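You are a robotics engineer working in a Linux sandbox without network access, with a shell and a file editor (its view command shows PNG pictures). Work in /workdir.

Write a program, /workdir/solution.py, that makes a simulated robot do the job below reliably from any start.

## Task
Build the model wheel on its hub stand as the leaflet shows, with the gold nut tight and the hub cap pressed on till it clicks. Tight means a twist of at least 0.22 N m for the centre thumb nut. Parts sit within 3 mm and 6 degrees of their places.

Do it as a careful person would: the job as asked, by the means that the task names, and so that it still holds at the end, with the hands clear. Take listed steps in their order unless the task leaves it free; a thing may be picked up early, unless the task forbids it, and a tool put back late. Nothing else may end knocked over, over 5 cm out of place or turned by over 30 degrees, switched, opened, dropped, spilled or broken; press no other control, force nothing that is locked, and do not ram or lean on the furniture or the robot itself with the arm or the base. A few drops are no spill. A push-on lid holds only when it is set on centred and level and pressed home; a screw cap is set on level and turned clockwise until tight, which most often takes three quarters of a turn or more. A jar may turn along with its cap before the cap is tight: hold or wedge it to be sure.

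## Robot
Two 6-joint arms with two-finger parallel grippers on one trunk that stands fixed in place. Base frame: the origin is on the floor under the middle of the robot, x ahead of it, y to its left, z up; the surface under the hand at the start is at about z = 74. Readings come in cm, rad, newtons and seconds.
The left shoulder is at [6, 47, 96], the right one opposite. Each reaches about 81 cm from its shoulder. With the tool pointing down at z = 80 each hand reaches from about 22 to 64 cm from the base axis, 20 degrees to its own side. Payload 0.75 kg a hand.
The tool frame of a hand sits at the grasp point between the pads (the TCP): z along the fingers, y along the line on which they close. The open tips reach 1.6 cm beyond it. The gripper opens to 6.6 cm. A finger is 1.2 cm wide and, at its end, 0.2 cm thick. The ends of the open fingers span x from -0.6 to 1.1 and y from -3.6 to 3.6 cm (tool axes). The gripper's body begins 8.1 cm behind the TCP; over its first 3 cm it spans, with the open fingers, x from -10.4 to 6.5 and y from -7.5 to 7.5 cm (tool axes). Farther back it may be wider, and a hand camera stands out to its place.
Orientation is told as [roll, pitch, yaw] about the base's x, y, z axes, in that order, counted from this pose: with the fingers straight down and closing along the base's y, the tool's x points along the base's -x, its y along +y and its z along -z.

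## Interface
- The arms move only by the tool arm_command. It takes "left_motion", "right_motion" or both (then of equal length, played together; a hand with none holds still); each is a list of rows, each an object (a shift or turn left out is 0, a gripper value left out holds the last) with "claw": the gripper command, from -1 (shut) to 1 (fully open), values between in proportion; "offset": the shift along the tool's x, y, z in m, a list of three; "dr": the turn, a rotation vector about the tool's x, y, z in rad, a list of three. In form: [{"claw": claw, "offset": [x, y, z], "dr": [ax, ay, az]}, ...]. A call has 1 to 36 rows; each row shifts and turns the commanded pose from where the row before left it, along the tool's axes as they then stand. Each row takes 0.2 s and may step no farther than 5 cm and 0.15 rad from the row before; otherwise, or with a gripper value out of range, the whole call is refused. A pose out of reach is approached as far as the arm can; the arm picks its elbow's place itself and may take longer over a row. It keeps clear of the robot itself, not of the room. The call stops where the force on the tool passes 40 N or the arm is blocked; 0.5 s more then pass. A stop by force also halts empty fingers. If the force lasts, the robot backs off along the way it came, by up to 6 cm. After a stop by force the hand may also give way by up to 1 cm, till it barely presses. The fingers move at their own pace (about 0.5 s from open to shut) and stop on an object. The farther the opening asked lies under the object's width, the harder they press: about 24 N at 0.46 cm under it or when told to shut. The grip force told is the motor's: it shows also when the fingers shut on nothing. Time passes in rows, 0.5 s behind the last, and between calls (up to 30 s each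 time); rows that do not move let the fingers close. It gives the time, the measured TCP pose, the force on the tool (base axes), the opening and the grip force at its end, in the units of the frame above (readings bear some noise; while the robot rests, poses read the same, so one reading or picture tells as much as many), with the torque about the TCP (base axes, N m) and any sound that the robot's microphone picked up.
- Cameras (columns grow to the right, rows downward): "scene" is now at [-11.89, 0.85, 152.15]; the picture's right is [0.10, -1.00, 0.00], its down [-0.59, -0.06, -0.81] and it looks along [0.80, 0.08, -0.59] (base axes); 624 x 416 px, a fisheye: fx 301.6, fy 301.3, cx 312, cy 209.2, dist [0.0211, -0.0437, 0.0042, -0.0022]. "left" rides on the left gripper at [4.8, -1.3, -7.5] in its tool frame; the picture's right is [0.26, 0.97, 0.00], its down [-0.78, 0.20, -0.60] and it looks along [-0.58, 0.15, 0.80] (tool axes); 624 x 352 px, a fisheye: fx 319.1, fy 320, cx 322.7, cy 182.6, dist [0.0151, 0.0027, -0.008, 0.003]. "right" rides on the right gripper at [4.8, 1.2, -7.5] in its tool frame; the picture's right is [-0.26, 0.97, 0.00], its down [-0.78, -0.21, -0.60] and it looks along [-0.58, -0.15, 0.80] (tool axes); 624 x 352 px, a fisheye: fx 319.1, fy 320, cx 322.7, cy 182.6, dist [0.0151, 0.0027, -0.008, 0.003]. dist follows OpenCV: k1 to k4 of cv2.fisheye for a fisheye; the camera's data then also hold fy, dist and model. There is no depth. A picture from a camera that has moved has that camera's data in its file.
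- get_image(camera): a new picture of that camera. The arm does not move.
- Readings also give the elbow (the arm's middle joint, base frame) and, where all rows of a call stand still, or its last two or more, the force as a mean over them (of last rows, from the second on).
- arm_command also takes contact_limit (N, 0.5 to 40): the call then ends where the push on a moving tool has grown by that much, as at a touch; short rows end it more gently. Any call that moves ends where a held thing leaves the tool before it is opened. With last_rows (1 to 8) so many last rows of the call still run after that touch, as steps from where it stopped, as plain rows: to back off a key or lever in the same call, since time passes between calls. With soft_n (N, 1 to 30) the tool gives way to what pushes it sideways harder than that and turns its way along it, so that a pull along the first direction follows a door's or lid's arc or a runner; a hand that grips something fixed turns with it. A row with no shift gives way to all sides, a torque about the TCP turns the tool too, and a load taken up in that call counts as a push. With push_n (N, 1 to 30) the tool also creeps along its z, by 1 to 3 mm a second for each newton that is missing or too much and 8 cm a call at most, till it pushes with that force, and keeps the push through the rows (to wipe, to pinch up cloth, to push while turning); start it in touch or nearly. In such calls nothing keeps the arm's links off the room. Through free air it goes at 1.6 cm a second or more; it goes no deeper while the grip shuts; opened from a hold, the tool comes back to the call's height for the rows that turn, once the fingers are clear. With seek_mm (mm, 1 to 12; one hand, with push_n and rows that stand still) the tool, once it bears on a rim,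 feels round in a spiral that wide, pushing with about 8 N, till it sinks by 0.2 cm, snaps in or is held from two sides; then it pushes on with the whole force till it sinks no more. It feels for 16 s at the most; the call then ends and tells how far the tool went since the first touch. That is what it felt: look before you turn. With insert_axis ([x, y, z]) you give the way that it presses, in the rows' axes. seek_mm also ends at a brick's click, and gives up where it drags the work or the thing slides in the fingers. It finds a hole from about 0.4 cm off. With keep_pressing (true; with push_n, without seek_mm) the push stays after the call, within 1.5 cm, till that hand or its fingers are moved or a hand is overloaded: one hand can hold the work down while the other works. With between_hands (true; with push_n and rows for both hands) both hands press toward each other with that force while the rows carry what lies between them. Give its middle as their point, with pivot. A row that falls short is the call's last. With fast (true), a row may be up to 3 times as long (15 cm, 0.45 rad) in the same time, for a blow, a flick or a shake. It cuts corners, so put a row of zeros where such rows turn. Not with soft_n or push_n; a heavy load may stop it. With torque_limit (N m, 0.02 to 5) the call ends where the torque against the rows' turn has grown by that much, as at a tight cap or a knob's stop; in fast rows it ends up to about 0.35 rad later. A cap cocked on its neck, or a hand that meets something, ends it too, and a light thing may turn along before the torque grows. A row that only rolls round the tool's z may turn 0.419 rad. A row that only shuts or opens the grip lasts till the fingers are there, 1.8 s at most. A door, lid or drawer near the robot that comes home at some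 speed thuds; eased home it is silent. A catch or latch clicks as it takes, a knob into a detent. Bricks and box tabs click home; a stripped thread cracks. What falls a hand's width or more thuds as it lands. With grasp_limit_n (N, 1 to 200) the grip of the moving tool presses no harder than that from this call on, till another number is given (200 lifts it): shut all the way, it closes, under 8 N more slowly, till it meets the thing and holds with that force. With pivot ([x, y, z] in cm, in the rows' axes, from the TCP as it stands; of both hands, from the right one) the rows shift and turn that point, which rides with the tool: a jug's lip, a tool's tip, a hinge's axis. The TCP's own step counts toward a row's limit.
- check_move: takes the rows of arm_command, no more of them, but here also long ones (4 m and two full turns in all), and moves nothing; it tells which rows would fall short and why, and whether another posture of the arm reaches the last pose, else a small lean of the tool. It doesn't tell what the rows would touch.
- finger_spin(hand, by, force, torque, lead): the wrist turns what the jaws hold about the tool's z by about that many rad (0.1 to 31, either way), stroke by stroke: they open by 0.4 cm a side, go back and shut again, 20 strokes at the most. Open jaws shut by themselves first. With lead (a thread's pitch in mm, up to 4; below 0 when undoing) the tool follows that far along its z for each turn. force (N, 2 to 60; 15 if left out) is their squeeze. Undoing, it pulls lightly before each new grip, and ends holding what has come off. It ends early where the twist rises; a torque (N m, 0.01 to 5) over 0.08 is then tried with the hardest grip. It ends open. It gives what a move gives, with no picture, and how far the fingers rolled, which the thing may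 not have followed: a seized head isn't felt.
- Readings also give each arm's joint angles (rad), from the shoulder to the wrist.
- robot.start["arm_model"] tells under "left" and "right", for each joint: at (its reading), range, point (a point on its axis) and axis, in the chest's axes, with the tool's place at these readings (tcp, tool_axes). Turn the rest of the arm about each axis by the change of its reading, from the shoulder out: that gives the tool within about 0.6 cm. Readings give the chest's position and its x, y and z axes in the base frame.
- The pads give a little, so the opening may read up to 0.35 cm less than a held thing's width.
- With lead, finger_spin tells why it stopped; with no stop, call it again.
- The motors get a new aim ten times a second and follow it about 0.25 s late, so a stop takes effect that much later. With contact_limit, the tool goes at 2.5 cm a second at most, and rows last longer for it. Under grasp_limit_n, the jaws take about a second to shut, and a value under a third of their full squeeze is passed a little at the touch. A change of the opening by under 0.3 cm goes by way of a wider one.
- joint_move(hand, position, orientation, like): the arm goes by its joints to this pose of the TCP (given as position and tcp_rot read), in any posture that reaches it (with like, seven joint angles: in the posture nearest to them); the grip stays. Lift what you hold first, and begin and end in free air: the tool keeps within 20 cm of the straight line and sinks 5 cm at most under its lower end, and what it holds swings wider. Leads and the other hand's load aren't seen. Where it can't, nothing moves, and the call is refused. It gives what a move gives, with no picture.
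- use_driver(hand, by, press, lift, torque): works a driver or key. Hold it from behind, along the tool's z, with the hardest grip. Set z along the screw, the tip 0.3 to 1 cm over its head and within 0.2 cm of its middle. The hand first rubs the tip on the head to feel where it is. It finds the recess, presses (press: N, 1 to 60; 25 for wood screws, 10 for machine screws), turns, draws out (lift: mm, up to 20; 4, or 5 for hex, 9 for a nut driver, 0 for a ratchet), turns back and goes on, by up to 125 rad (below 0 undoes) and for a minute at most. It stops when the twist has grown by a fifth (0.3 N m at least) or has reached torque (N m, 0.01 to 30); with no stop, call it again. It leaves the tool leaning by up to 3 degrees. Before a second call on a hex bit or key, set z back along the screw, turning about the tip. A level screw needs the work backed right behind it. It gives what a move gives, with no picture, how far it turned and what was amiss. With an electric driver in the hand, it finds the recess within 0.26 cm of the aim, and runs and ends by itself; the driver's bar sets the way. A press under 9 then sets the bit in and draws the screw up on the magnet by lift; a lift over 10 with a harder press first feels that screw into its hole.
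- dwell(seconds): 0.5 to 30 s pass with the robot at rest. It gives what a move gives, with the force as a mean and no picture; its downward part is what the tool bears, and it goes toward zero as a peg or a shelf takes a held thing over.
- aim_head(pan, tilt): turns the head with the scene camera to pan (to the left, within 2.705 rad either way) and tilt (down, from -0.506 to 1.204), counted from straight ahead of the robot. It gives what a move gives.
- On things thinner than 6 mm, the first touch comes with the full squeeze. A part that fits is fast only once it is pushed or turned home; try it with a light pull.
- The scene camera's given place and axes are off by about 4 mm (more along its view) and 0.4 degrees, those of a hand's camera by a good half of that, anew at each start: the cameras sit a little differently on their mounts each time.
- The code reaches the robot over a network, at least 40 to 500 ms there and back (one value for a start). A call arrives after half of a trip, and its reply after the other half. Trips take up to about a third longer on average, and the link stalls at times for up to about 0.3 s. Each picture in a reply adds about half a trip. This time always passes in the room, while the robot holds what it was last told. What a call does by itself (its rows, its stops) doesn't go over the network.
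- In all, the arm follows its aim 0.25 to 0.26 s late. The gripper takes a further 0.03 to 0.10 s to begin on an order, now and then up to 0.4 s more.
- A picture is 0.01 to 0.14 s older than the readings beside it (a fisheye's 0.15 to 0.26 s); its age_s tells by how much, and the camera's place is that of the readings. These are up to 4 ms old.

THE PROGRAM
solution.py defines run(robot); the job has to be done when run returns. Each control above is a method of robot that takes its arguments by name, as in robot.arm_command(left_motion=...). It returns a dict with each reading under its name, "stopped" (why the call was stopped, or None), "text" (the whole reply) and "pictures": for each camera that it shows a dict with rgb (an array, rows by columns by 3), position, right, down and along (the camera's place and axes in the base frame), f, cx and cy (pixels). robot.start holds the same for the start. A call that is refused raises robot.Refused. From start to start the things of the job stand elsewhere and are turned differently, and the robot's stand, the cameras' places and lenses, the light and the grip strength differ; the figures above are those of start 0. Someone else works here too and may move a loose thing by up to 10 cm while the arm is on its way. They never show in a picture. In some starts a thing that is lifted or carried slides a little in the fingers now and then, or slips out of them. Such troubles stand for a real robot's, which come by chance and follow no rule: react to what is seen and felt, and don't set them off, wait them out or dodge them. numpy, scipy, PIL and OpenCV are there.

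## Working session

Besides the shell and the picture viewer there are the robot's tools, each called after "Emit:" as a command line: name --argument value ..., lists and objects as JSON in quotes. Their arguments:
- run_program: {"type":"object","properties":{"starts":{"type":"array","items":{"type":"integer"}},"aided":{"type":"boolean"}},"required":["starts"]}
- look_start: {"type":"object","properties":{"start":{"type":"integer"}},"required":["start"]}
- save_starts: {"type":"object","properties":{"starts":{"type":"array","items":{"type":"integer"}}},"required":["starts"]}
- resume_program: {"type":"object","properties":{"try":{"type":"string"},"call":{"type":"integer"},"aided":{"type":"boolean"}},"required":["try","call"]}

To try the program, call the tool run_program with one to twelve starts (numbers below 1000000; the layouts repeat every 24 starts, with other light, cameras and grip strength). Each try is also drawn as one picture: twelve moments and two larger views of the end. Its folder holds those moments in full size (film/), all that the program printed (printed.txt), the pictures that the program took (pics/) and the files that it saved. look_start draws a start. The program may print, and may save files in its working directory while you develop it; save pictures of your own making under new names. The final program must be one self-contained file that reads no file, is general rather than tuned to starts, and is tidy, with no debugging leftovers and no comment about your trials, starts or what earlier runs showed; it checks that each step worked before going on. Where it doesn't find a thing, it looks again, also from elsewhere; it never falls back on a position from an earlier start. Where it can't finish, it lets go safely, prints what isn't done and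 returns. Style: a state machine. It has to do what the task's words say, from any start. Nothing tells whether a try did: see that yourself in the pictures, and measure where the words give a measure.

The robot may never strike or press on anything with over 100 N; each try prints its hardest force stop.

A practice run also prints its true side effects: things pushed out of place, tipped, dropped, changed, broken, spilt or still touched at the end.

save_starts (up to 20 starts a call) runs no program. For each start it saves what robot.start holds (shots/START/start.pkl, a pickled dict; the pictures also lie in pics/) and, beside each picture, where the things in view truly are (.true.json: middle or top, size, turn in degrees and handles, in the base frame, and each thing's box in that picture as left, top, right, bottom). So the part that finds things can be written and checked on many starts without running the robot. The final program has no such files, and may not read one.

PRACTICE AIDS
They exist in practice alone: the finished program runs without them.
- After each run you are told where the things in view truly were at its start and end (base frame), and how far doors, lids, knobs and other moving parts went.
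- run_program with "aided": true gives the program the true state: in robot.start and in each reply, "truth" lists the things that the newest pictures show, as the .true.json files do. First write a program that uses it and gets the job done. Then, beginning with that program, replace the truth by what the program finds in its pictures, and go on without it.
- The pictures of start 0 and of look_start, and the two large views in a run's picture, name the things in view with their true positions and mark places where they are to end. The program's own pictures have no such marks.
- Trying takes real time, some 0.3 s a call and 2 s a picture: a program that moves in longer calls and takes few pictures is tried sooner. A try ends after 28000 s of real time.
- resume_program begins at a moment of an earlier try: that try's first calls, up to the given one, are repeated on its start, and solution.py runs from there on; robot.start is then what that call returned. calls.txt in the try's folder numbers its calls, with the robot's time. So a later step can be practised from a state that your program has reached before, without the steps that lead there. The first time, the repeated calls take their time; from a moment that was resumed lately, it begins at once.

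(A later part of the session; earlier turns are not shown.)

```bash
cd /workdir && cat src/b_vision.py src/c_world.py
```

```text
# --------------------------------------------------------------------------------------------- vision

FEWEST_MARKS = 10


def soft(x):
    return np.clip(0.5 + x, 0, 1)


def sample(image, pixels):
    column, row = pixels.reshape(len(pixels), -1, 2).astype(np.float32).transpose(2, 0, 1)
    values = cv2.remap(image, column, row, cv2.INTER_LINEAR, borderMode=cv2.BORDER_REPLICATE)
    return values.reshape(pixels.shape[:-1] + image.shape[2:])


class View:
    """One fisheye picture and the pose that its camera is believed to have had."""

    def __init__(self, camera, picture, white):
        self.camera, self.white, self.joints = camera, white, None
        self.image = cv2.GaussianBlur(np.asarray(picture["rgb"], np.float32), (0, 0), 0.7)
        self.size = np.array(self.image.shape[1::-1])
        left, _, right = np.linalg.svd(np.array([picture["right"], picture["down"], picture["along"]]).T)
        self.told = self.pose = pose(left @ right, picture["position"])
        self.focal = np.array([picture["f"], picture["fy"]])
        self.centre = np.array([picture["cx"], picture["cy"]])
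        self.lens = np.r_[np.array(picture["dist"])[::-1], 1.0]
        self.covered = np.zeros(self.image.shape[:2], np.uint8)

    @property
    def eye(self):
        return self.pose[:3, 3]

    def pixels(self, points):
        local = (np.asarray(points) - self.eye) @ self.pose[:3, :3]
        off_axis = np.maximum(norm(local[..., :2]), 1e-9)
        angle = np.arctan2(off_axis, local[..., 2])
        bent = angle * np.polyval(self.lens, np.minimum(angle, 1.35) ** 2)
        return local[..., :2] * (bent / off_axis)[..., None] * self.focal + self.centre

    def rays(self, pixels):
        flat = (np.asarray(pixels, float) - self.centre) / self.focal
        angle = bent = np.maximum(norm(flat), 1e-9)
        for _ in range(6):
            angle = bent / np.polyval(self.lens, np.minimum(angle, 1.35) ** 2)
        local = np.concatenate([flat * (np.sin(angle) / bent)[..., None], np.cos(angle)[..., None]], -1)
        return local @ self.pose[:3, :3].T

    def meets(self, pixels, z):
        """Where the rays of pixels meet a level plane."""
        rays = self.rays(pixels)
        return self.eye + rays * ((z - self.eye[2]) / np.minimum(rays[..., 2], -1e-3))[..., None]

    def silhouette(self, shape, T):
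        mask = np.zeros_like(self.covered)
        for corners in (16 * self.pixels(apply(T, shape.triangles.reshape(-1, 3)))).astype(np.int32).reshape(-1, 3, 2):
            cv2.fillConvexPoly(mask, corners, 1, shift=4)
        return mask

    def cover_fingers(self, tool, opening):
        shares = np.linspace(0, 1, 5)[:, None, None]
        for cuts in finger_cuts(opening):
            slices = np.concatenate([a + shares * (b - a) for a, b in zip(cuts, cuts[1:])])
            for pair in zip(slices, slices[1:]):
                corners = self.pixels(apply(tool, np.concatenate(pair))).round().astype(np.int32)
                cv2.fillConvexPoly(self.covered, cv2.convexHull(corners), 1)
        self.covered = cv2.dilate(self.covered, np.ones((7, 7), np.uint8))

    def shows(self, pixels):
        inside = np.all((pixels > 3) & (pixels < self.size - 4), -1)
        column, row = np.moveaxis(np.clip(pixels, 0, self.size - 1).round().astype(int), -1, 0)
        return inside & (self.covered[row, column] == 0)

    def colours(self, pixels):
        return sample(self.image, pixels)

    def likeness(self, colours, tone):
        """From 0 to 1, how well colours fit a tone; hues count from that of the mat."""
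        logs = np.log((colours + 6) / (self.white + 6))
        red, blue = logs[..., 0] - logs[..., 1], logs[..., 2] - logs[..., 1]
        if tone == RED:
            return soft((red + 0.8 * blue - 0.5) / 0.3)
        if tone == BLUE:
            return soft((blue - red - 0.35) / 0.3)
        if tone == GOLD:
            return soft((-blue - 0.55) / 0.2) * soft((0.3 - red - 0.8 * blue) / 0.2)
        if tone == GREEN:
            return soft((0.075 - np.hypot(red, 0.6 * blue)) / 0.05)
        if tone == GREY:
            return soft((red - 0.05) / 0.05) * soft((0.26 - red + blue) / 0.14) * soft((0.12 + red - blue) / 0.1)
        return np.ones(red.shape)


class Marks:
    """The points at which a posed shape should show edges in a view, and the edges found near them."""

    def __init__(self, view, shape, T, occluders=(), spacing=3, masked=True):
        self.view, self.shape = view, shape
        eye = apply(inverse(T), view.eye)
        facing = np.sum(unit(eye - shape.points) * [shape.side_a, shape.side_b], 2)
        outline = (facing[0] > 0) != (facing[1] > 0)
        i = np.nonzero(outline | (shape.crease & (facing[0] > 0)))[0]
        pixels = view.pixels(apply(T, shape.points[i]))
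        keep = np.unique((pixels // spacing) @ [1, 4096], return_index=True)[1]
        i, pixels = i[keep], pixels[keep]
        keep = view.shows(pixels) if masked else np.all((pixels > 3) & (pixels < view.size - 4), -1)
        for other, where in ((shape, T), *occluders):
            back = inverse(where)
            keep[keep] = ~other.hides(apply(back, view.eye), apply(back @ T, shape.points[i[keep]]))
        self.index = i = i[keep]
        # A face seen at a grazing angle mirrors its surroundings, so the thing's colour ends at its near edge.
        coloured = np.clip((facing[:, i] - 0.1) / 0.35, 0, 1)
        self.outline = np.where(shape.crease[i], abs(coloured[0] - coloured[1]), 1.0)
        self.inner = shape.crease[i] * coloured.min(0)
        self.trust = 0.2 + 0.8 * (self.outline + self.inner)
        self.place(T)

    def __len__(self):
        return len(self.index)

    def place(self, T):
        points = self.shape.points[self.index]
        self.pixels = self.view.pixels(apply(T, points))
        slopes = np.stack([self.view.pixels(apply(T, points + step)) - self.pixels for step in 1e-3 * np.eye(3)], 2) / 1e-3
        along = unit(np.einsum("nij,nj->ni", slopes, self.shape.along[self.index]))
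        normal = np.c_[-along[:, 1], along[:, 0]]
        gain = np.einsum("ni,nij->nj", normal, slopes)
        sign = np.where(np.sum(gain * (self.shape.side_a + self.shape.side_b)[self.index], 1) < 0, -1, 1)[:, None]
        self.normal, gain = normal * sign, gain * sign
        self.gain = np.c_[np.cross(points, gain), gain]
        return self

    def circular(self):
        """Which marks lie on edges that run round the shape's z."""
        return abs(self.gain[:, 2]) < 0.15 * norm(self.gain[:, 3:])

    def scan(self, reach):
        """Measures the edge strength across each mark, favouring outlines that have the thing's tone inside."""
        steps = np.arange(-reach - 3, reach + 3.01, 0.5)
        across = self.pixels[:, None] + self.normal[:, None] * steps[:, None]
        along = (self.normal[:, ::-1] * [1.5, -1.5])[:, None]
        colours = sum(self.view.colours(across + k * along) for k in (-1, 0, 1)) / 3
        change = (colours[:, 2:] - colours[:, :-2])[:, 3:-3]
        level = gaussian_filter1d(colours, 5, axis=1, mode="nearest")[:, 4:-4] + 6
        brightness = np.sum(change * unit(level), 2) ** 2
        strength = np.sqrt(brightness + 25 * np.maximum(np.sum(change ** 2, 2) - brightness, 0)) / (norm(level) + 60)
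        likeness = self.view.likeness(colours, self.shape.tone)
        self.steps, self.strength = steps[4:-4], strength
        self.inside, self.outside = likeness[:, :-8], likeness[:, 8:]
        peaks = (strength >= maximum_filter1d(strength, 3, axis=1)) & (strength > 0.022)
        peaks[:, [0, -1]] = False
        glare = soft((colours[:, :-8].max(2) - 228) / 20)
        self.peaks = peaks * np.minimum(strength / 0.09, 1) * (0.25 + 0.75 * np.maximum(self.inside, 0.8 * glare))
        return self

    def match(self, expected, width):
        """Offsets of the likeliest edges near the expected offsets, and how much to trust each."""
        scores = self.peaks * np.exp(-0.5 * ((self.steps - expected[:, None]) / width) ** 2)
        rows, best = np.arange(len(self)), np.clip(scores.argmax(1), 1, len(self.steps) - 2)
        a, b, c = [self.strength[rows, best + k] for k in (-1, 0, 1)]
        offsets = self.steps[best] + 0.5 * np.clip(0.5 * (a - c) / np.minimum(a - 2 * b + c, -1e-9), -1, 1)
        return offsets, self.peaks[rows, best] / (1 + ((offsets - expected) / (0.6 * width)) ** 4)

    def evidence(self, twist, width):
        """Normal equations for a twist from the marks' pose; outlines may all be a little wide or narrow."""
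        offsets, weights = self.match(self.gain @ twist, width)
        weights = weights * self.trust
        rows = np.c_[self.gain, self.outline]
        H, b = rows.T @ (rows * weights[:, None]) / 0.6, rows.T @ (weights * offsets) / 0.6
        share = H[:6, 6] / (H[6, 6] + 0.4 ** -2)
        return H[:6, :6] - np.outer(share, H[6, :6]), b[:6] - share * b[6]

    def support(self, twist=np.zeros(6)):
        """For each mark, from 0 to 1, how well the picture bears it out."""
        return self.match(self.gain @ twist, 1.6)[1]

    def likelihood(self, T):
        """How well a small part is borne out: by its edges, by its tone within its outline, and by its inner relief."""
        column, row = np.clip(self.pixels + 4 * self.normal, 0, self.view.size - 1).round().astype(int).T
        within = self.view.silhouette(self.shape, T)[row, column]
        outline = self.outline * (1 - within)
        contrast = outline @ (self.inside - self.outside)[:, len(self.steps) // 2]
        relief = within @ (self.support() - 0.4)
        return 0.7 * self.agreement() + (0.3 * contrast + 0.6 * relief) / max(outline.sum(), FEWEST_MARKS)

    def agreement(self, twist=np.zeros(6)):
        weights = self.outline + 0.4 * self.inner
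        return weights @ self.support(twist) / max(weights.sum(), 1e-9)


def hunt(marks, gains, rounds=(3.0, 2.2, 1.6, 1.2)):
    """Searches widely for the unit-variance unknowns that put most marks on edges; gains are in pixels."""
    random = np.random.RandomState(0)
    pick = np.linspace(0, len(gains) - 1, min(len(gains), 260)).astype(int)
    peaks, gains, steps = np.concatenate([m.peaks for m in marks])[pick], gains[pick].astype(np.float32), marks[0].steps
    trust = np.concatenate([m.trust for m in marks])[pick, None]
    count = gains.shape[1]
    trials = np.r_[np.zeros((1, count)), 1.1 * random.randn(1500, count)]
    for blur in rounds:
        field = np.minimum(gaussian_filter1d(peaks, 2 * blur, axis=1) * 5 * blur, 1)
        field = np.pad(trust * (field - 0.7 * field.mean(1, keepdims=True)), ((0, 0), (1, 1))).astype(np.float32)
        columns = np.clip(((gains @ trials.T.astype(np.float32) - steps[0]) * 2 + 1.5).astype(np.int32), 0, len(steps) + 1)
        scores = np.take_along_axis(field, columns, 1).sum(0) - 0.7 * np.sum(trials ** 2, 1)
        best = trials[np.argsort(-scores)[:30]]
        spread = np.linalg.cholesky(np.linalg.inv(gains.T @ gains / len(gains) * count / blur ** 2 + 2 * np.eye(count)))
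        trials = np.r_[best, best[random.randint(30, size=700)] + random.randn(700, count) @ spread.T]
    return best[0]


class Fit:
    """Twists for several sightings of shapes, drawn from their joint prior toward the edges in the pictures."""

    def __init__(self, poses, prior):
        self.poses, self.prior, self.posterior = poses, prior, prior
        self.H, self.b, self.twists = np.zeros_like(prior), np.zeros(len(prior)), np.zeros((len(poses), 6))

    def posed(self, k):
        return self.poses[k] @ twisted(self.twists[k])

    def capture(self, marks):
        """Searches as widely as the doubt asks for. Marks are given by the number of their sighting."""
        rows = np.concatenate([np.arange(6 * k, 6 * k + 6) for k in marks])
        values, vectors = np.linalg.eigh(self.posterior[np.ix_(rows, rows)])
        root = vectors * np.sqrt(np.maximum(values, 0))
        gains = np.concatenate([m.gain @ root[6 * i:6 * i + 6] for i, m in enumerate(marks.values())])
        blur = np.percentile(norm(gains), 80)
        if blur > 1.0:
            modes = np.linalg.svd(gains, full_matrices=False)[2][:6].T
            scans = [m.scan(int(min(3 * blur + 3, 45))) for m in marks.values()]
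            self.twists[list(marks)] += (root @ modes @ hunt(scans, gains @ modes)).reshape(-1, 6)
        self.settle({k: m.place(self.posed(k)).scan(5) for k, m in marks.items()}, (2.5, 2.0, 1.5, 1.4))

    def settle(self, marks, widths):
        """Draws the marks onto edges ever more tightly, drops sightings that don't agree, and tells how all agree."""
        origin = self.twists.copy()
        for width in widths:
            for k, m in marks.items():
                s, moved = slice(6 * k, 6 * k + 6), self.twists[k] - origin[k]
                self.H[s, s], self.b[s] = 0, 0
                if len(m) >= FEWEST_MARKS and (width != widths[-1] or m.agreement(moved) > 0.4):
                    self.H[s, s], self.b[s] = m.evidence(moved, width)
                    self.b[s] += self.H[s, s] @ origin[k]
            self.posterior = self.prior @ np.linalg.inv(np.eye(len(self.b)) + self.H @ self.prior)
            self.twists = (self.posterior @ self.b).reshape(-1, 6)
        return {k: m.agreement(self.twists[k] - origin[k]) for k, m in marks.items() if len(m) >= FEWEST_MARKS}

    def finish(self, marks):
        return self.settle({k: m.scan(3) if len(m) else m for k, m in marks.items()}, (1.5, 1.2, 1.1))
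# ---------------------------------------------------------------------------------------- world model

ARM_ERRORS = dict(joints=[0.01, 0.008, 0.01, 0.035, 0.025, 0.03], sag=[1e-4, 0.006, 0.01, 0.02, 0.02, 1e-4],
                  base=sigmas(0.004, 0.2), play=sigmas(0.003, 0.05), mount=sigmas(0.003, [0.22, 0.2, 0.25]))

# A thing may have shifted by sigma along the axes of frame, or have made one of the jumps in that frame. That is
# tried if at least the fewest of its marks are shown and its merit is under content, and has to gain the margin.
Doubt = namedtuple("Doubt", "name sigma frame jumps margin content fewest", defaults=(np.eye(4), (), 0.1, 0.8, 0))


class Body:
    """A thing whose pose is kept relative to its parent: the room (None), a hand or another thing."""

    def __init__(self, kind, local, parent, block):
        self.kind, self.shape, self.local, self.parent, self.block = kind, SHAPES[kind], local, parent, block
        self.sure = False
        self.shown = 0  # how many of its marks the last view should have shown
        self.seen = 0.0  # from 0 to 1, how well that view bore them out


class World:
    """A Kalman filter over the things' poses and the errors of the arms and cameras."""

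    def __init__(self, start):
        self.blocks, self.errors, self.covariance = {}, np.zeros(0), np.zeros((0, 0))
        self.bodies, self.joints, self.openings, self.mounts, self.pictured = {}, {}, {}, {}, {}
        self.whites = dict.fromkeys(HANDS + ("scene",))
        self.leaflet, self.latched = None, False
        self.mishaps = {hand: [] for hand in HANDS}
        self.new_block("scene", sigmas(0.008, [0.35, 0.35, 0.5]))
        self.read(start)
        for hand in HANDS:
            for name, sigma in ARM_ERRORS.items():
                self.new_block((hand, name), sigma)
            camera = View(hand, start["pictures"][hand], None).told
            self.mounts[hand] = inverse(forward(hand, self.joints[hand])) @ camera

    def copy(self):
        other = copy.copy(self)
        other.blocks, other.errors, other.covariance = dict(self.blocks), self.errors.copy(), self.covariance.copy()
        other.bodies = {name: copy.copy(body) for name, body in self.bodies.items()}
        return other

    def new_block(self, key, sigma):
        if key not in self.blocks:
            self.blocks[key] = slice(len(self.errors), len(self.errors) + 6)
            self.errors, self.covariance = np.pad(self.errors, (0, 6)), np.pad(self.covariance, (0, 6))
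        block = self.blocks[key]
        self.covariance[block] = self.covariance[:, block] = self.errors[block] = 0
        self.covariance[block, block] = np.diag(np.square(sigma))
        return block

    def read(self, reply):
        for hand in HANDS:
            turn = Rotation.from_euler("xyz", reply[hand + "_tcp_rot"]).as_matrix()
            self.joints[hand] = joints_for(hand, pose(turn, reply[hand + "_position"]) @ FINGERS_DOWN)
            self.openings[hand] = reply[hand + "_width"]
        heard = str(reply.get("heard"))
        self.latched = "pop" not in heard and (self.latched or "snap" in heard or "click" in heard)

    def put(self, name, kind, T, sigma, parent=None):
        """Starts afresh on a thing that has the pose T in the room and rides with parent."""
        body = self.bodies[name] = Body(kind, inverse(self.pose(parent)) @ T, parent, self.new_block(name, np.zeros(6)))
        self.loosen(name, sigma, shift(*body.shape.middle))
        return body

    def loosen(self, name, sigma, frame=np.eye(4)):
        """Adds doubt along the axes of a frame that is given relative to the thing."""
        block, spread = self.blocks[name], adjoint(frame) * sigma
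        if name in self.bodies and not self.bodies[name].shape.period:
            spread[2] = 0
        self.covariance[block, block] += spread @ spread.T

    def held(self, hand):
        return next((name for name, body in self.bodies.items() if body.parent == hand), None)

    def family(self, name):
        """A thing and all that rides on it."""
        riders = [other for other, body in self.bodies.items() if body.parent == name]
        return [name] + [member for rider in riders for member in self.family(rider)]

    def tool_frame(self, hand, q=None):
        """The tool's true pose at these readings, and its twist for each error of the filter."""
        q = self.joints[hand] if q is None else q
        error = {name: self.errors[self.blocks[hand, name]] for name in ARM_ERRORS}
        frames = chain(hand, q)
        axes = np.array([T[:3, k] for T, k in zip(frames, (2, 1, 1, 2, 1, 2))])
        origins = np.array([T[:3, 3] for T in frames])
        weights = ((2, 0.9, origins[2]), (4, 0.5, origins[4]), (6, 0.8, (origins[4] + origins[6]) / 2))
        load = sum(mass * np.cross(at - origins[:6], axes)[:, 2] * (np.arange(6) < carried) for carried, mass, at in weights) / 50
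        shoulder = shift(*SHOULDER[hand])
        T = (shoulder @ twisted(error["base"]) @ inverse(shoulder)
             @ forward(hand, q + error["joints"] + error["sag"] * load) @ twisted(error["play"]))
        screws = np.c_[axes, np.cross(origins[:6], axes)].T
        J = np.zeros((6, len(self.errors)))
        for name, columns in dict(joints=screws, sag=screws * load, base=adjoint(shoulder), play=adjoint(T)).items():
            J[:, self.blocks[hand, name]] = columns
        return T, J

    def tool(self, hand, q=None):
        return self.tool_frame(hand, q)[0]

    def postures(self, hand, tools):
        """About the joint readings at which the tool truly has each of these poses."""
        shoulder = shift(*SHOULDER[hand])
        base = shoulder @ twisted(self.errors[self.blocks[hand, "base"]]) @ inverse(shoulder)
        return joints_for(hand, inverse(base) @ tools) - self.errors[self.blocks[hand, "joints"]]

    def readings_for(self, hand, T):
        """The joint readings at which the tool truly has the pose T."""
        aim = q = self.postures(hand, T)
        for _ in range(3):
            q = q + wrap(aim - self.postures(hand, self.tool(hand, q)))
        return q

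    def frame(self, name):
        if name is None:
            return np.eye(4), np.zeros((6, len(self.errors)))
        if name in HANDS:
            return self.tool_frame(name)
        body = self.bodies[name]
        T, J = self.frame(body.parent)
        T = T @ body.local
        J[:, body.block] += adjoint(T)
        return T, J

    def pose(self, name):
        return self.frame(name)[0]

    def middle(self, name):
        return apply(self.pose(name), self.bodies[name].shape.middle)

    def mount(self, hand):
        return self.mounts[hand] @ twisted(self.errors[self.blocks[hand, "mount"]])

    def camera_frame(self, view):
        if view.camera in HANDS:
            T, J = self.tool_frame(view.camera, view.joints)
            T, block = T @ self.mount(view.camera), self.blocks[view.camera, "mount"]
        else:
            block = self.blocks["scene"]
            T, J = view.told @ twisted(self.errors[block]), self.frame(None)[1]
        J[:, block] += adjoint(T)
        return T, J

    def attach(self, name, parent):
        """Lets a thing ride with another parent from now on."""
        body = self.bodies[name]
        (T, J), (parent_T, parent_J) = self.frame(name), self.frame(parent)
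        change = np.eye(len(self.errors))
        change[body.block] = adjoint(inverse(T)) @ (J - parent_J)
        self.covariance = change @ self.covariance @ change.T
        body.local, body.parent = inverse(parent_T) @ T, parent

    def correct(self, A, H, b, noise):
        """Takes in normal equations H, b on the quantities A x, which bear noise of their own."""
        spread = self.covariance @ A.T
        gain = spread @ np.linalg.inv(np.eye(len(A)) + H @ (A @ spread + np.diag(noise)))
        self.errors = self.errors + gain @ b
        self.covariance = self.covariance - gain @ H @ spread.T
        self.covariance = (self.covariance + self.covariance.T) / 2
        for body in self.bodies.values():
            body.local = body.local @ twisted(self.errors[body.block])
            self.errors[body.block] = 0

    def view(self, camera, picture):
        """Wraps a new picture. A hand's play is drawn anew as far as the hand has moved since its last one."""
        view = View(camera, picture, self.whites[camera])
        if camera in HANDS:
            told = view.told @ inverse(self.mounts[camera])
            view.joints = self.joints[camera] = joints_for(camera, told)
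            moved = twist_of(inverse(self.pictured.get(camera, told)) @ told)
            kept, block = 0.85 * np.exp(-norm(moved[:3]) / 0.5 - norm(moved[3:]) / 10), self.blocks[camera, "play"]
            self.errors[block] *= kept
            self.covariance[block] *= kept
            self.covariance[:, block] *= kept
            self.loosen((camera, "play"), np.sqrt(1 - kept ** 2) * ARM_ERRORS["play"])
            self.pictured[camera] = told
        view.pose = self.camera_frame(view)[0]
        if camera in HANDS:
            view.cover_fingers(self.tool(camera), self.openings[camera])
        if "mat" in self.bodies:
            self.balance(view)
        return view

    def balance(self, view):
        """Takes the mat's colour in this view as the standard for hues."""
        grid = np.stack(np.meshgrid(*[np.arange(2 - half, half - 1, 1.0) for half in MAT_HALF], [1.2]), -1).reshape(-1, 3)
        points = apply(self.pose("mat"), grid)
        points = points[view.shows(view.pixels(points))]
        for shape, T in self.solids(without=["mat"]):
            points = points[~shape.hides(apply(inverse(T), view.eye), apply(inverse(T), points))]
        if len(points) > 60:
            colours = view.colours(view.pixels(points))
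            greenness = colours[:, 1] / (colours[:, 0] + colours[:, 2] + 1)
            self.whites[view.camera] = np.median(colours[greenness >= np.percentile(greenness, 20)], 0)
        view.white = self.whites["scene"] if self.whites[view.camera] is None else self.whites[view.camera]

    def solids(self, without=()):
        return [(body.shape, self.pose(name)) for name, body in self.bodies.items() if name not in without]

    def track(self, view, doubted=None):
        """Corrects the model by a view, and notes for each thing how much of it is shown and how well it is seen."""
        for body in self.bodies.values():
            body.seen, body.shown = 0.0, 0
        names = sorted(self.bodies, key=lambda name: (-self.bodies[name].shape.radius, name))
        bodies, frames = [self.bodies[name] for name in names], [self.frame(name) for name in names]
        shapes, hand = [body.shape for body in bodies], view.camera
        apart = [names.index(name) for name in self.family(doubted)] if doubted else []
        anchors = [k for k, body in enumerate(bodies) if body.sure and body.parent not in HANDS and k not in apart]
        groups = [anchors, apart] + [[k] for k in range(len(names)) if k not in anchors + apart]
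        if hand in HANDS and self.openings[hand] > 4 and not self.held(hand):
            groups.insert(0, [len(names)])
            shapes.append(finger_ends(self.openings[hand]))
            frames.append(self.tool_frame(hand))
        view.pose, camera_J = self.camera_frame(view)
        A = np.concatenate([adjoint(inverse(T)) @ (J - camera_J) for T, J in frames])
        noise = np.concatenate([sigmas(0.02 / shape.radius, 0.012) ** 2 for shape in shapes])
        fit = Fit([T for T, _ in frames], A @ self.covariance @ A.T + np.diag(noise))

        def marks_of(k):
            if k == len(names):
                return Marks(view, shapes[k], fit.posed(k), masked=False)
            others = [(shapes[i], fit.posed(i)) for i, name in enumerate(names) if i != k and name != "mat"]
            return Marks(view, shapes[k], fit.posed(k), others, 5 if names[k] == "mat" else 3)

        found = []
        for group in groups:
            marks = {k: m for k in group for m in [marks_of(k)] if len(m) >= FEWEST_MARKS}
            if marks:
                fit.capture(marks)
                found += marks
        marks = {k: marks_of(k) for k in found}
        for k, agreement in fit.finish(marks).items():
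            if k < len(names):
                bodies[k].seen, bodies[k].shown = agreement, len(marks[k])
        self.correct(A, fit.H, fit.b, noise)
        view.pose = self.camera_frame(view)[0]

    def agreement(self, name):
        """How well the last view bore out a thing with all that rides on it, and by how many marks."""
        bodies = [self.bodies[member] for member in self.family(name)]
        count = sum(body.shown for body in bodies)
        return sum(body.seen * body.shown for body in bodies) / max(count, 1), count

    def merit(self, view, name):
        """The agreement of a thing just tracked; for a small part, its tone and relief count as well."""
        body, T = self.bodies[name], self.pose(name)
        marks = Marks(view, body.shape, T, self.solids(["mat", name])) if body.shown and body.kind not in CIRCLES else ()
        return (body.seen + marks.scan(3).likelihood(T)) / 2 if len(marks) else self.agreement(name)[0]

    def track_doubting(self, view, doubts):
        """Tracks as usual, unless the view fits clearly better with a thing shifted as one of the doubts allows."""
        before = self.copy()
        self.track(view, doubts[-1].name if doubts and doubts[-1].name != "stand" else None)
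        for doubt in doubts:
            start, merit, count = before, self.merit(view, doubt.name), self.agreement(doubt.name)[1]
            trials = [(share, np.eye(4), doubt.content) for share in (0.35, 1.0)]
            for share, jump, content in trials + [(0.5, jump, doubt.content - 0.1) for jump in doubt.jumps]:
                if merit < content and count >= doubt.fewest:
                    prior = start.copy()
                    body = prior.bodies[doubt.name]
                    body.local = body.local @ doubt.frame @ jump @ inverse(doubt.frame)
                    prior.loosen(doubt.name, share * doubt.sigma, doubt.frame)
                    rival = prior.copy()
                    rival.track(view, doubt.name)
                    rivalry = rival.merit(view, doubt.name)
                    swing = angle_between(rival.bodies[doubt.name].local[:3, 2], start.bodies[doubt.name].local[:3, 2])
                    if rivalry > merit + doubt.margin + 0.2 * swing:
                        before, merit = prior, rivalry
                        self.errors, self.covariance, self.bodies = rival.errors, rival.covariance, rival.bodies
            view.pose = self.camera_frame(view)[0]

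    def over_mat(self, points):
        """How far points lie inside the mat's outline."""
        return np.min(MAT_HALF - abs(apply(inverse(self.pose("mat")), points)[..., :2]), -1)

    def from_wall(self, points):
        return apply(inverse(self.pose("mat")), points)[..., 1] - WALL_Y if "mat" in self.bodies else np.inf
```

```bash
cd /workdir && cat src/d_plan.py src/e_arm.py
```

```text
# ------------------------------------------------------------------------------------------- planning

MAX_OPENING = 6.6
PAD = np.array([0.42, 0.0, 1.1])
OPEN_HAND = hand_points(MAX_OPENING)
HOVER = 3.5
ANY_TURN = np.radians(np.arange(0, 360, 15))

# What each part sits on, where, and at which turns about the axle. Entry is the height over its seat at which
# it first meets something that it has to fit; rest is where lowering ends: the fingers don't fit between tyre
# and rim, the nut stops on its thread and the cap on its catch. Patience is the tries made by sight alone.
# A view speaks for the part's being home as far as its merit is over fair.
Seat = namedtuple("Seat", "base place turns entry rest patience fair", defaults=[0.32])
SEATS = dict(
    disc=Seat("stand", shift(z=2.16), ANY_TURN, 2.95, 0.0, 1),
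    caliper=Seat("stand", shift(4.95, 0, 1.15), [TAB_ANGLE], 1.05, 0.0, 2),
    rim=Seat("stand", shift(z=1.76), FIFTH * np.arange(5), 1.7, 0.0, 4),
    tyre=Seat("stand", shift(z=2.13), ANY_TURN, 3.25, 1.45, 5),
    spacer=Seat("stand", shift(z=5.18), ANY_TURN, 3.25, 0.0, 1),
    nut=Seat("stand", shift(z=6.07), ANY_TURN, 2.35, 1.17, 0),
    insert=Seat("rim", shift(5.1, 0, 2.4), FIFTH * (np.arange(5) + 0.5), 1.3, 0.0, 2, fair=0.47),
    cap=Seat("stand", shift(z=7.45), ANY_TURN, 0.97, 0.17, 2, fair=0.2))
WHEEL_RADIUS = 9.2

# Ways to pinch a part: tool poses in the part's frame, the widths there, and costs.
Grasps = namedtuple("Grasps", "tools widths costs")


def pinches(*kinds):
    pitches = np.radians(np.arange(-180, 180, 7.5))
    tools, widths, costs = [], [], []
    for frames, width, heights, cost in kinds:
        for frame in frames:
            for rank, height in enumerate(heights):
                for flip in (0, PI):
                    tools.append(frame @ shift(z=height) @ rz(flip) @ ry(pitches) @ FINGERS_DOWN @ shift(*-PAD))
                    widths += [width] * len(pitches)
                    costs.append(cost + 0.15 * rank + 0.6 * np.minimum(pitches ** 2, 1.5))
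    return Grasps(np.concatenate(tools), np.array(widths), np.concatenate(costs))


# Ways to come at a pinch: how much wider the fingers are open, costs, and their skew (about the upright, toward level).
APPROACHES = np.array([(1.8, 0, 0, 0), (0.9, 0.5, 0, 0), (1.8, 1.5, 0, 0.3), (2.0, 2.5, 0.35, 0), (2.0, 2.5, -0.35, 0),
                       (2.4, 5, 0.6, 0), (2.4, 5, -0.6, 0)])
ACROSS = rz(ANY_TURN[:12])
GRASPS = dict(
    disc=pinches((ACROSS, 4.76, (1.1, 1.3), 0)),
    caliper=pinches(([shift(0.55)], 2.78, (1.3, 1.7, 0.9), 0), ([shift(0.95)], 2.78, (1.7, 2.0, 1.2), 1.5),
                    ([rz(PI / 2)], 2.47, (2.0,), 2)),
    rim=pinches((rz(FIFTH * (np.arange(5) + 0.5)) @ shift(6.58) @ rz(PI / 2), 0.75, (1.8, 2.4), 0)),
    tyre=pinches((rz(ANY_TURN) @ shift(8.17) @ rz(PI / 2), 2.05, (2.45, 2.65), 0)),
    spacer=pinches((ACROSS, 3.6, (0.52, 0.7, 0.9), 0)),
    nut=pinches((ACROSS[1::2], 3.42, (0.85, 0.65, 1.05), 0), (ACROSS[::2], 3.48, (0.85, 0.65), 0.5)),
    insert=pinches(([shift(0.15)], 0.6, (1.38, 1.6), 0), ([rz(PI / 2)], 2.85, (0.55, 0.3, 0.72), 2),
                   ([shift(0.4, y, 0.41) @ rx(PI / 2) for y in (-1.7, 1.7)], 0.82, (0.0,), 2)),
    cap=pinches((ACROSS, 2.5, (0.62, 0.85, 0.4), 0)))

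# The target is a seat (relative to the seat's base) if the plan is final, and otherwise a spot in the room.
# The fingers come with the opening and turned by skew, by which they twist the part round as they shut.
Plan = namedtuple("Plan", "cost hand grasp width target final opening skew", defaults=(None,) * 7)
NO_PLAN = Plan(np.inf)

# A way to work the nut: the tool's pose in the nut's frame, and the turns about the axle between which it swings.
Stroke = namedtuple("Stroke", "cost hand grasp first last", defaults=(None,) * 4)


def cheapest(plans):
    return min(plans, key=lambda plan: plan.cost, default=NO_PLAN)


def from_deck(points):
    return np.hypot(np.maximum(points[..., 0] - DECK_X, 0), np.maximum(points[..., 2] - DECK_Z, 0))


def gaps(world, tools, points, without=(), doubt=0.3):
    """How far points that ride on each of the tool poses stay from things; doubt is taken off for unsure ones."""
    points = apply(tools, points).astype(np.float32)
    gap = np.minimum(np.minimum(points[..., 2] - TABLE_Z, from_deck(points) - 1), world.from_wall(points) - 2)
    if world.leaflet is not None:
        gap = np.minimum(gap, LEAFLET.distance(apply(inverse(world.leaflet), points)))
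    for name, body in world.bodies.items():
        T = world.pose(name)
        corners = apply(T, body.shape.corners)
        near = np.all((points > corners.min(0) - 3) & (points < corners.max(0) + 3), -1)
        if name not in without and near.any():
            gap[near] = np.minimum(gap[near], body.shape.distance(apply(inverse(T), points[near])) - doubt * (not body.sure))
    return gap


def crowding(world, tools, opening, without=(), leeway=0.0):
    """A cost for the hand's nearness to things as it comes in along its fingers; infinite where it would touch."""
    points = hand_points(opening)
    margins = 0.04 + 0.06 * (FINGERTIP[2] - points[:, 2])
    cost = np.zeros(len(tools))
    for back in (0, 0.8, 1.8, HOVER):
        free = np.isfinite(cost)
        if free.any():
            slack = gaps(world, tools[free] @ shift(z=-back), points, without) - margins
            cost[free] += np.where(slack.min(1) < -leeway, np.inf, 0.5 * np.sum(np.maximum(0.4 - slack, 0) ** 2, 1))
    return cost


def reaching(world, hand, tools):
    """The postures for tool poses and their cost, which is higher near those at which something went wrong."""
    q = world.postures(hand, tools)
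    cost = strain(q) + sum(3.0 * (abs(q - mishap).max(-1) < 0.15) for mishap in world.mishaps[hand])
    low = np.isfinite(cost) & (from_deck(tools[..., :3, 3] - 11 * tools[..., :3, 2]) < 15)
    cost[low] += np.where(from_deck(apply(forward(hand, q[low]), OPEN_HAND)).min(-1) > 1.9, 0, np.inf)
    return q, np.where(world.from_wall(tools[..., :3, 3] - HAND_LENGTH * tools[..., :3, 2]) > 7, cost, np.inf)


def effort(world, hand, tools, rise=2.0):
    """The cost of reaching tool poses, of backing away from them, and of standing higher."""
    joints, costs = zip(*[reaching(world, hand, T) for T in (tools, tools @ shift(z=-HOVER), shift(z=rise) @ tools)])
    smooth = np.all([abs(q - joints[0]).max(-1) < 1.0 for q in joints], 0)
    return np.where(smooth, np.max(costs, 0), np.inf)


def skewed(tools, skew):
    """Tool poses turned about their pads: about the upright, and so that the fingers shut more nearly level."""
    turn, levelling = skew
    pads = np.zeros_like(tools) + np.eye(4)
    pads[..., 3] = tools @ np.r_[PAD, 1]
    roll = np.clip(np.arctan2(tools[..., 2, 1], -tools[..., 2, 2]), -levelling, levelling)
    return pads @ rz(turn) @ inverse(pads) @ tools @ shift(*PAD) @ rx(roll) @ shift(*-PAD)


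def judged(costs, limit, judge, widths=0.0):
    """Adds judge(indices, width) to the lowest costs, and rules the others out."""
    chosen, widths = np.argsort(costs)[:limit], np.broadcast_to(widths, len(costs))
    chosen = chosen[np.isfinite(costs[chosen])]
    result = np.full(len(costs), np.inf)
    for width in np.unique(widths[chosen]):
        i = chosen[widths[chosen] == width]
        result[i] = costs[i] + judge(i, width)
    return result


def clear_height(kind):
    """How far over its seat a part is free of the stand."""
    seat = SEATS[kind]
    return AXLE_TOP + 1 - seat.place[2, 3] if kind in ("disc", "rim") else seat.entry + 1.2


class Planner:
    """Finds the best way to get one part onto the stand, if need be by way of a free spot on the mat."""

    def __init__(self, world, name, turns, leeway=0.0):
        self.world, self.name, self.kind, self.leeway = world, name, world.bodies[name].kind, leeway
        self.grasps, self.seat = GRASPS[self.kind], SEATS[self.kind]
        self.targets = rz(np.array(turns)) @ self.seat.place
        self.fits = {hand: self.fitting(hand, self.grasps) for hand in HANDS}

    def crowding(self, tools, opening, without=()):
        return crowding(self.world, tools, opening, without, self.leeway)

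    def fitting(self, hand, grasps):
        """For each grasp, the cost of fitting the part with it, and the best of its seats."""
        count, usable = len(self.targets), np.nonzero(grasps.tools[:, 2, 2] < -0.3)[0]
        table = np.full((len(grasps.tools), count), np.inf)
        if len(usable):
            low = self.seat.rest if self.kind == "tyre" else 0.0
            seats = self.world.pose(self.seat.base) @ shift(z=low) @ self.targets
            tools, widths = (seats @ grasps.tools[usable, None]).reshape(-1, 4, 4), np.repeat(grasps.widths[usable], count)
            _, first, copies = np.unique(tools.reshape(-1, 16).round(2) + 0.0, axis=0, return_index=True, return_inverse=True)
            costs = judged(effort(self.world, hand, tools[first], clear_height(self.kind) - low), 700,
                           lambda i, width: self.crowding(tools[first[i]], width + 0.7, [self.name]), widths[first])
            table[usable] = costs[copies.ravel()].reshape(-1, count)
        return table.min(1), table.argmin(1)

    def picking(self, hand, extra):
        """For each grasp, the cost of taking the part where it lies plus extra, and the opening and skew to come with."""
        grasps, options = self.grasps, []
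        ways = APPROACHES if SHAPES[self.kind].period > PI else APPROACHES[:2]
        openings = np.minimum(grasps.widths + ways[:, :1], MAX_OPENING)
        for widths, (_, cost, *skew) in zip(openings, ways):
            tools = skewed(self.world.pose(self.name) @ grasps.tools, skew)
            costs = np.where(tools[:, 2, 2] < -0.45, effort(self.world, hand, tools), np.inf) + 0.5 * tools[:, 2, 1] ** 2
            options.append(judged(costs + cost + grasps.costs + extra, 400, lambda i, width: self.crowding(tools[i], width), widths))
        best = np.argmin(options, 0)
        return np.min(options, 0), openings[best, np.arange(len(best))], ways[best, 2:]

    def direct(self, hand):
        fit, seat = self.fits[hand]
        costs, openings, skews = self.picking(hand, fit)
        i = costs.argmin()
        return Plan(costs[i], hand, self.grasps.tools[i], self.grasps.widths[i], self.targets[seat[i]], True, openings[i], skews[i])

    def spots(self):
        """Upright poses on free parts of the mat away from the wheel, and what it would cost to go on from each."""
        world, shape = self.world, SHAPES[self.kind]
        reach = MAT_HALF - min(0.75 * shape.radius + 1, 8)
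        grid = np.stack(np.meshgrid(*[np.linspace(-r, r, int(r / 1.2)) for r in reach], [MAT_Z - TABLE_Z]), -1)
        places = np.array([shift(*p) for p in apply(world.pose("mat"), grid.reshape(-1, 3))])
        ring = np.concatenate([at_height(polygon(shape.radius * r, 20), 1.0) for r in (0.1, 0.55, 1)])
        room = np.minimum(gaps(world, places, ring, ["mat", self.name]).min(1), 2.2)
        room = np.minimum(room, norm((places - world.pose("stand"))[:, :2, 3]) - WHEEL_RADIUS - shape.radius - 1)
        order = np.argsort(norm(places[:, :2, 3] - [30, 0]) - 8 * room)
        spots = (places[order[room[order] > 0.6][:24], None] @ rz(ANY_TURN[::2])).reshape(-1, 4, 4)
        onward = np.full(len(spots), np.inf)
        for hand in HANDS:
            costs = self.fits[hand][0] + self.grasps.costs
            good = np.nonzero(np.isfinite(costs) & (self.grasps.tools[:, 2, 2] < -0.78))[0]
            good = good[np.argsort(costs[good])[:120]]
            if len(good):
                onward = np.minimum(onward, (effort(world, hand, spots[:, None] @ self.grasps.tools[good]) + costs[good]).min(1))
        return spots, onward

    def setting_down(self, hand, grasp, width, spots, onward, most_lean):
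        """Puts a part held by this grasp down as near to upright as the hand can, where going on is cheap."""
        shape, plans = SHAPES[self.kind], []
        axis = unit(np.cross(grasp[:3, 2], -UP) + 0.02 * grasp[:3, 1])
        leans = angle_between(grasp[:3, 2], -UP) - np.array([0.9, 0.78, 0.66])
        for lean in [0.0, *leans[(leans > 0) & (leans < most_lean)]] if len(spots) else []:
            tipped = twisted(np.r_[axis * lean, 0, 0, 0])
            tipped[:3, 3] = -apply(tipped, shape.middle)
            tipped[2, 3] -= apply(tipped, shape.corners)[:, 2].min()
            tools = spots @ tipped @ grasp
            costs = judged(onward + 4 * lean + effort(self.world, hand, tools), 12,
                           lambda k, _: self.crowding(tools[k], width + 0.7, [self.name]))
            plans.append(Plan(costs.min(), hand, grasp, width, spots[costs.argmin()] @ tipped, False))
        return cheapest(plans)

    def indirect(self, hand, spots, onward):
        grasps, tilt = self.grasps, angle_between(self.world.pose(self.name)[:3, 2], UP)
        costs, openings, skews = self.picking(hand, 2 + 3 * np.maximum(angle_between(grasps.tools[:, :3, 2], -UP) - 0.65, 0))
        best, most_lean = NO_PLAN, max(tilt - 0.5, 0.35 if self.kind == "caliper" else 0.7)
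        for i in np.argsort(costs)[:40]:
            if costs[i] + onward.min(initial=np.inf) < best.cost:
                plan = self.setting_down(hand, grasps.tools[i], grasps.widths[i], spots, onward, most_lean)
                best = cheapest([best, plan._replace(cost=plan.cost + costs[i], opening=openings[i], skew=skews[i])])
        return best

    def aside(self):
        spots = self.spots()
        return cheapest([self.indirect(hand, *spots) for hand in HANDS])

    def best(self):
        plan = cheapest([self.direct(hand) for hand in HANDS])
        return plan if plan.cost < 3.0 else cheapest([plan, self.aside()])

    def as_held(self, plan, final):
        """Mends a plan for the way the part really sits in the hand."""
        grasp = inverse(self.world.bodies[self.name].local)
        if final:
            costs, seat = self.fitting(plan.hand, Grasps(grasp[None], np.array([plan.width]), None))
            return plan._replace(cost=costs[0], grasp=grasp, target=self.targets[seat[0]], final=True)
        spots, onward = self.spots()
        return self.setting_down(plan.hand, grasp, plan.width, spots, np.minimum(onward, 20), PI)


def best_stroke(world, longest):
    """The way to turn the nut that best joins a long stroke, an easy posture and an upright hand."""
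    angles, strokes = np.arange(0, 3.5 * PI, 0.05), [Stroke(np.inf)]
    nut = world.pose("stand") @ SEATS["nut"].place @ rz(angles)
    for hand in HANDS:
        for pitch in np.radians(np.arange(-45, 46, 7.5)):
            grasp = shift(z=0.75 + 0.2 * abs(pitch)) @ ry(pitch) @ FINGERS_DOWN @ shift(*-PAD)
            costs, steps = effort(world, hand, nut @ grasp, 1.5), np.diff(world.postures(hand, nut @ grasp), axis=0)
            for limit in (0.5, 0.8, 1.3):
                ends = np.nonzero(np.r_[True, (costs[1:] > limit) | (abs(steps).max(1) > 0.2), True])[0]
                k = np.diff(ends).argmax()
                length = min(0.05 * (ends[k + 1] - ends[k] - 2), longest)
                if length > 0.85:
                    middle = (angles[ends[k]] + angles[ends[k + 1] - 1]) / 2
                    strokes.append(Stroke(4 / (length - 0.25) + 4 * abs(pitch) + 2 * limit, hand, grasp,
                                          middle + length / 2, middle - length / 2))
    return cheapest(strokes)


def viewpoint(world, hand, point, distance, earlier=(), without=()):
    """A tool pose whose camera sees the point between the open fingers, unlike from earlier eyes, and its cost."""
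    eye = world.mount(hand)[:3, 3]
    turns = (rz(ANY_TURN)[:, None] @ ry(np.radians([-60, -45, -30, -15, 0, 15, 30, 45]))).reshape(-1, 4, 4)
    turns = np.concatenate([turns @ rz(roll) @ FINGERS_DOWN for roll in (0, PI / 2, -PI / 2)])
    ranges = distance + np.array([0, 5, 10])
    tools = np.concatenate([shift(*point) @ turns @ shift(*-(eye + r * unit(FINGERTIP - eye))) for r in ranges])
    (joints, costs), eyes = reaching(world, hand, tools), apply(tools, eye[None])[:, 0]
    costs += 0.25 * norm(joints - world.joints[hand]) + np.repeat([0, 0.6, 1.4], len(turns))
    costs += 3 * np.maximum(angle_between(eyes - point, UP) - 0.55, 0) ** 2 + 0.5 * (1 + tools[:, 2, 2])
    for other in earlier:
        costs += 6 * np.maximum(0.55 - angle_between(eyes - point, other - point), 0)

    def judge(i, _):
        blocked = np.zeros(len(i))
        for shape, T in world.solids(["mat", *without]):
            blocked += shape.hides(apply(inverse(T), point), apply(inverse(T), eyes[i]))
        return 2 * blocked + np.where(gaps(world, tools[i], OPEN_HAND).min(1) < 2.5, np.inf, 0)

    costs = judged(costs, 150, judge)
    return tools[costs.argmin()], costs.min()
# ----------------------------------------------------------------------------------------------- arms

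DEAD_BAND = np.array([0.3, 0.6, 1.0, 1.0, 1.0, 1.0]) / 1000


class Trouble(Exception):
    """A step didn't go as planned."""


class Stopped(Trouble):
    """A move ended before its last row."""


def friction(q):
    """By how much each joint's command leads its reading: the middle of that range, and its half width."""
    s = np.sin(q[1])
    middle = np.array([0, 4.7 - 20.8 * s, 14.9 * s - 7.6, 0, 6.2 - 13.9 * s, 0])
    return middle / 1000, np.array([2.2, 8 + 9.5 * abs(s), 5.6, 1.5, 1.5, 1.5]) / 1000


def row_for(step):
    twist = twist_of(step)
    return dict(offset=(twist[3:] / 100).tolist(), dr=twist[:3].tolist())


def claw_for(opening):
    return float(np.clip(2 * opening / MAX_OPENING - 1, -1, 1))


def ease(share):
    share = np.clip(share, 0, 1)
    return share * share * (3 - 2 * share)


class Arm:
    """Moves one hand along paths of joint readings, leading each joint by its friction."""

    def __init__(self, robot, world, hand):
        self.robot, self.world, self.hand = robot, world, hand
        self.reply, self.goal = robot.start, self.joints
        self.forget()

    @property
    def joints(self):
        return self.world.joints[self.hand]

    @property
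    def tool(self):
        return self.world.tool(self.hand)

    @property
    def opening(self):
        return self.world.openings[self.hand]

    @property
    def load(self):
        return self.world.held(self.hand)

    def forget(self):
        self.slip = np.zeros(6)
        self.aim = self.joints + friction(self.joints)[0]

    def send(self, rows, **options):
        for first in range(0, len(rows), 36):
            self.reply = self.robot.arm_command(**{self.hand + "_motion": rows[first:first + 36]}, **options)
            self.world.read(self.reply)
            if self.reply["stopped"] or "offset" in rows[0] and "out of reach" in self.reply["text"]:
                self.forget()
                raise Stopped(f"the {self.hand} arm stopped: {self.reply['stopped'] or 'out of reach'}")

    def paced(self, path, speed):
        """Points of a path, one for each row, that start and end gently."""
        tools = forward(self.hand, path)
        turns = Rotation.from_matrix(np.swapaxes(tools[:-1, :3, :3], 1, 2) @ tools[1:, :3, :3]).magnitude()
        lengths = np.r_[0, np.cumsum(np.maximum(norm(np.diff(tools[:, :3, 3], axis=0)) / (0.2 * speed), turns / 0.135) + 1e-9)]
        count = int(np.ceil(lengths[-1] + 2.0))
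        rates = np.minimum(1, np.minimum(np.arange(1, count + 1) / 2, np.arange(count, 0, -1) / 2.5))
        marks = np.cumsum(rates) / rates.sum() * lengths[-1]
        return np.stack([np.interp(marks, lengths, column) for column in path.T], 1)

    def follow(self, points, opening=None, delay=0.0, touching=False, **options):
        """Commands one row for each point. In free air, what is left of the error mends the believed command."""
        rows, last, self.goal = [], self.joints, points[-1]
        for q in points:
            ahead = q - last
            last = q - np.where(ahead * self.slip < 0, np.clip(ahead, -DEAD_BAND, DEAD_BAND), 0)
            self.slip = np.clip(self.slip + (ahead - (q - last)) / 0.0008, -1, 1)
            middle, band = friction(q)
            aim = q + middle + band * self.slip
            A, B = forward(self.hand, self.aim), forward(self.hand, aim)
            step = twist_of(inverse(A) @ B)
            parts = int(max(norm(step[:3]) / 0.148, norm(step[3:]) / 4.9)) + 1
            for k in range(parts):
                rows.append(row_for(inverse(blend(A, B, k / parts)) @ blend(A, B, (k + 1) / parts)))
            self.aim = aim
        if opening is not None:
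            rows[int(delay * len(rows))]["claw"] = claw_for(opening)
        self.send(rows + [{}], **options)
        if not touching:
            middle, band = friction(self.joints)
            self.slip = np.where(abs(self.slip) == 1, self.slip, np.clip((self.aim - self.joints - middle) / band, -1, 1))
            self.aim = self.joints + middle + band * self.slip

    def straight(self, start, T):
        """The path of readings that takes the tool from the readings start straight to the true pose T."""
        A, B = forward(self.hand, start), forward(self.hand, self.world.readings_for(self.hand, T))
        path = joints_for(self.hand, np.array([blend(A, B, share) for share in np.linspace(0, 1, 13)]))
        if path[:, 2].min() < 0.15 or abs(np.diff(path, axis=0)).max() > 0.5:
            raise Trouble(f"the {self.hand} arm can't reach there")
        return path

    def line(self, T, speed=6.0, **options):
        self.follow(self.paced(self.straight(self.joints, T), speed), **options)

    def travel(self, T, opening=None, leave=None):
        """Goes to the true pose T, first straight to leave, then in as low an arch as keeps clear of everything."""
        world, load = self.world, self.load
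        first = self.joints[None] if leave is None else self.straight(self.joints, leave)
        start, end = first[-1], world.readings_for(self.hand, T)
        points = hand_points(max(self.opening, opening or 0))
        if load:
            points = np.r_[points, apply(world.bodies[load].local, world.bodies[load].shape.probes)]
        shares = np.linspace(0, 1, 41)[:, None]
        best = None
        for rise, tuck in ((0, 0), (0.05, 0), (0.1, 0), (0.17, 0), (0.12, 0.3), (0.27, 0), (0.22, 0.5), (0.4, 0.3), (0.3, 0.9)):
            onward = shares if rise == 0 else ease((shares - 0.05) / 0.9)
            arch = np.minimum(1, 4.5 * np.minimum(shares, 1 - shares)) * [0, -rise - tuck / 2, tuck, 0, rise - tuck / 2, 0]
            path = start + onward * (end - start) + arch
            path[:, 4] = np.clip(path[:, 4], min(0.35, start[4], end[4]), 2.1)
            tools = np.array([world.tool(self.hand, q) for q in path[::2]])
            gap = gaps(world, tools, points, [load]).min(1)
            away = [norm(apply(tools, points) - apply(tools[k], points)).max(1) for k in (0, -1)]
            wanted = np.minimum(2.5, np.minimum(gap[0] - 0.3 + 0.1 * away[0], gap[-1] - 0.3 + 0.1 * away[1]))
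            slack = np.min(gap - wanted)
            if best is None or slack > best[0]:
                best = slack, path, gap.min() - min(gap[0], gap[-1], 0.6)
            if slack >= 0:
                break
        if best[2] < -0.3:
            raise Trouble(f"no free way for the {self.hand} arm")
        self.follow(self.paced(np.r_[first[:-1], best[1]], 16.0 if load else 21.0), opening, 0.4)

    def grip(self, opening, **options):
        self.send([dict(claw=claw_for(opening))], **options)

    def strain_toward(self, T):
        """Shifts the command by the step from the tool to the pose T, whether or not the tool can follow."""
        step = inverse(self.tool) @ T
        self.aim = joints_for(self.hand, forward(self.hand, self.aim) @ step)
        self.send([row_for(step), {}, {}, {}])

    def resistance(self):
        """The torque about the upright with which the work resists a clockwise turn, read at the wrist's last joint."""
        return np.dot(self.reply[self.hand + "_wrist_torque"], forward(self.hand, self.joints)[:3, 2]) / self.tool[2, 2]

    def push(self, force, rows, **options):
        """Presses straight down with a force, and ends in a stop at a touch, which takes the push out of the command."""
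        down = -self.tool[2, :3]
        with suppress(Stopped):
            self.send([{}] * rows, push_n=force, insert_axis=down.tolist(), **options)
            self.send([row_for(shift(*0.2 * down))] * 3, contact_limit=0.5)
        self.forget()

    def relax(self):
        """Takes the push out of a hand that touches something."""
        self.slip = np.zeros(6)
        self.follow([self.joints], touching=True)
```

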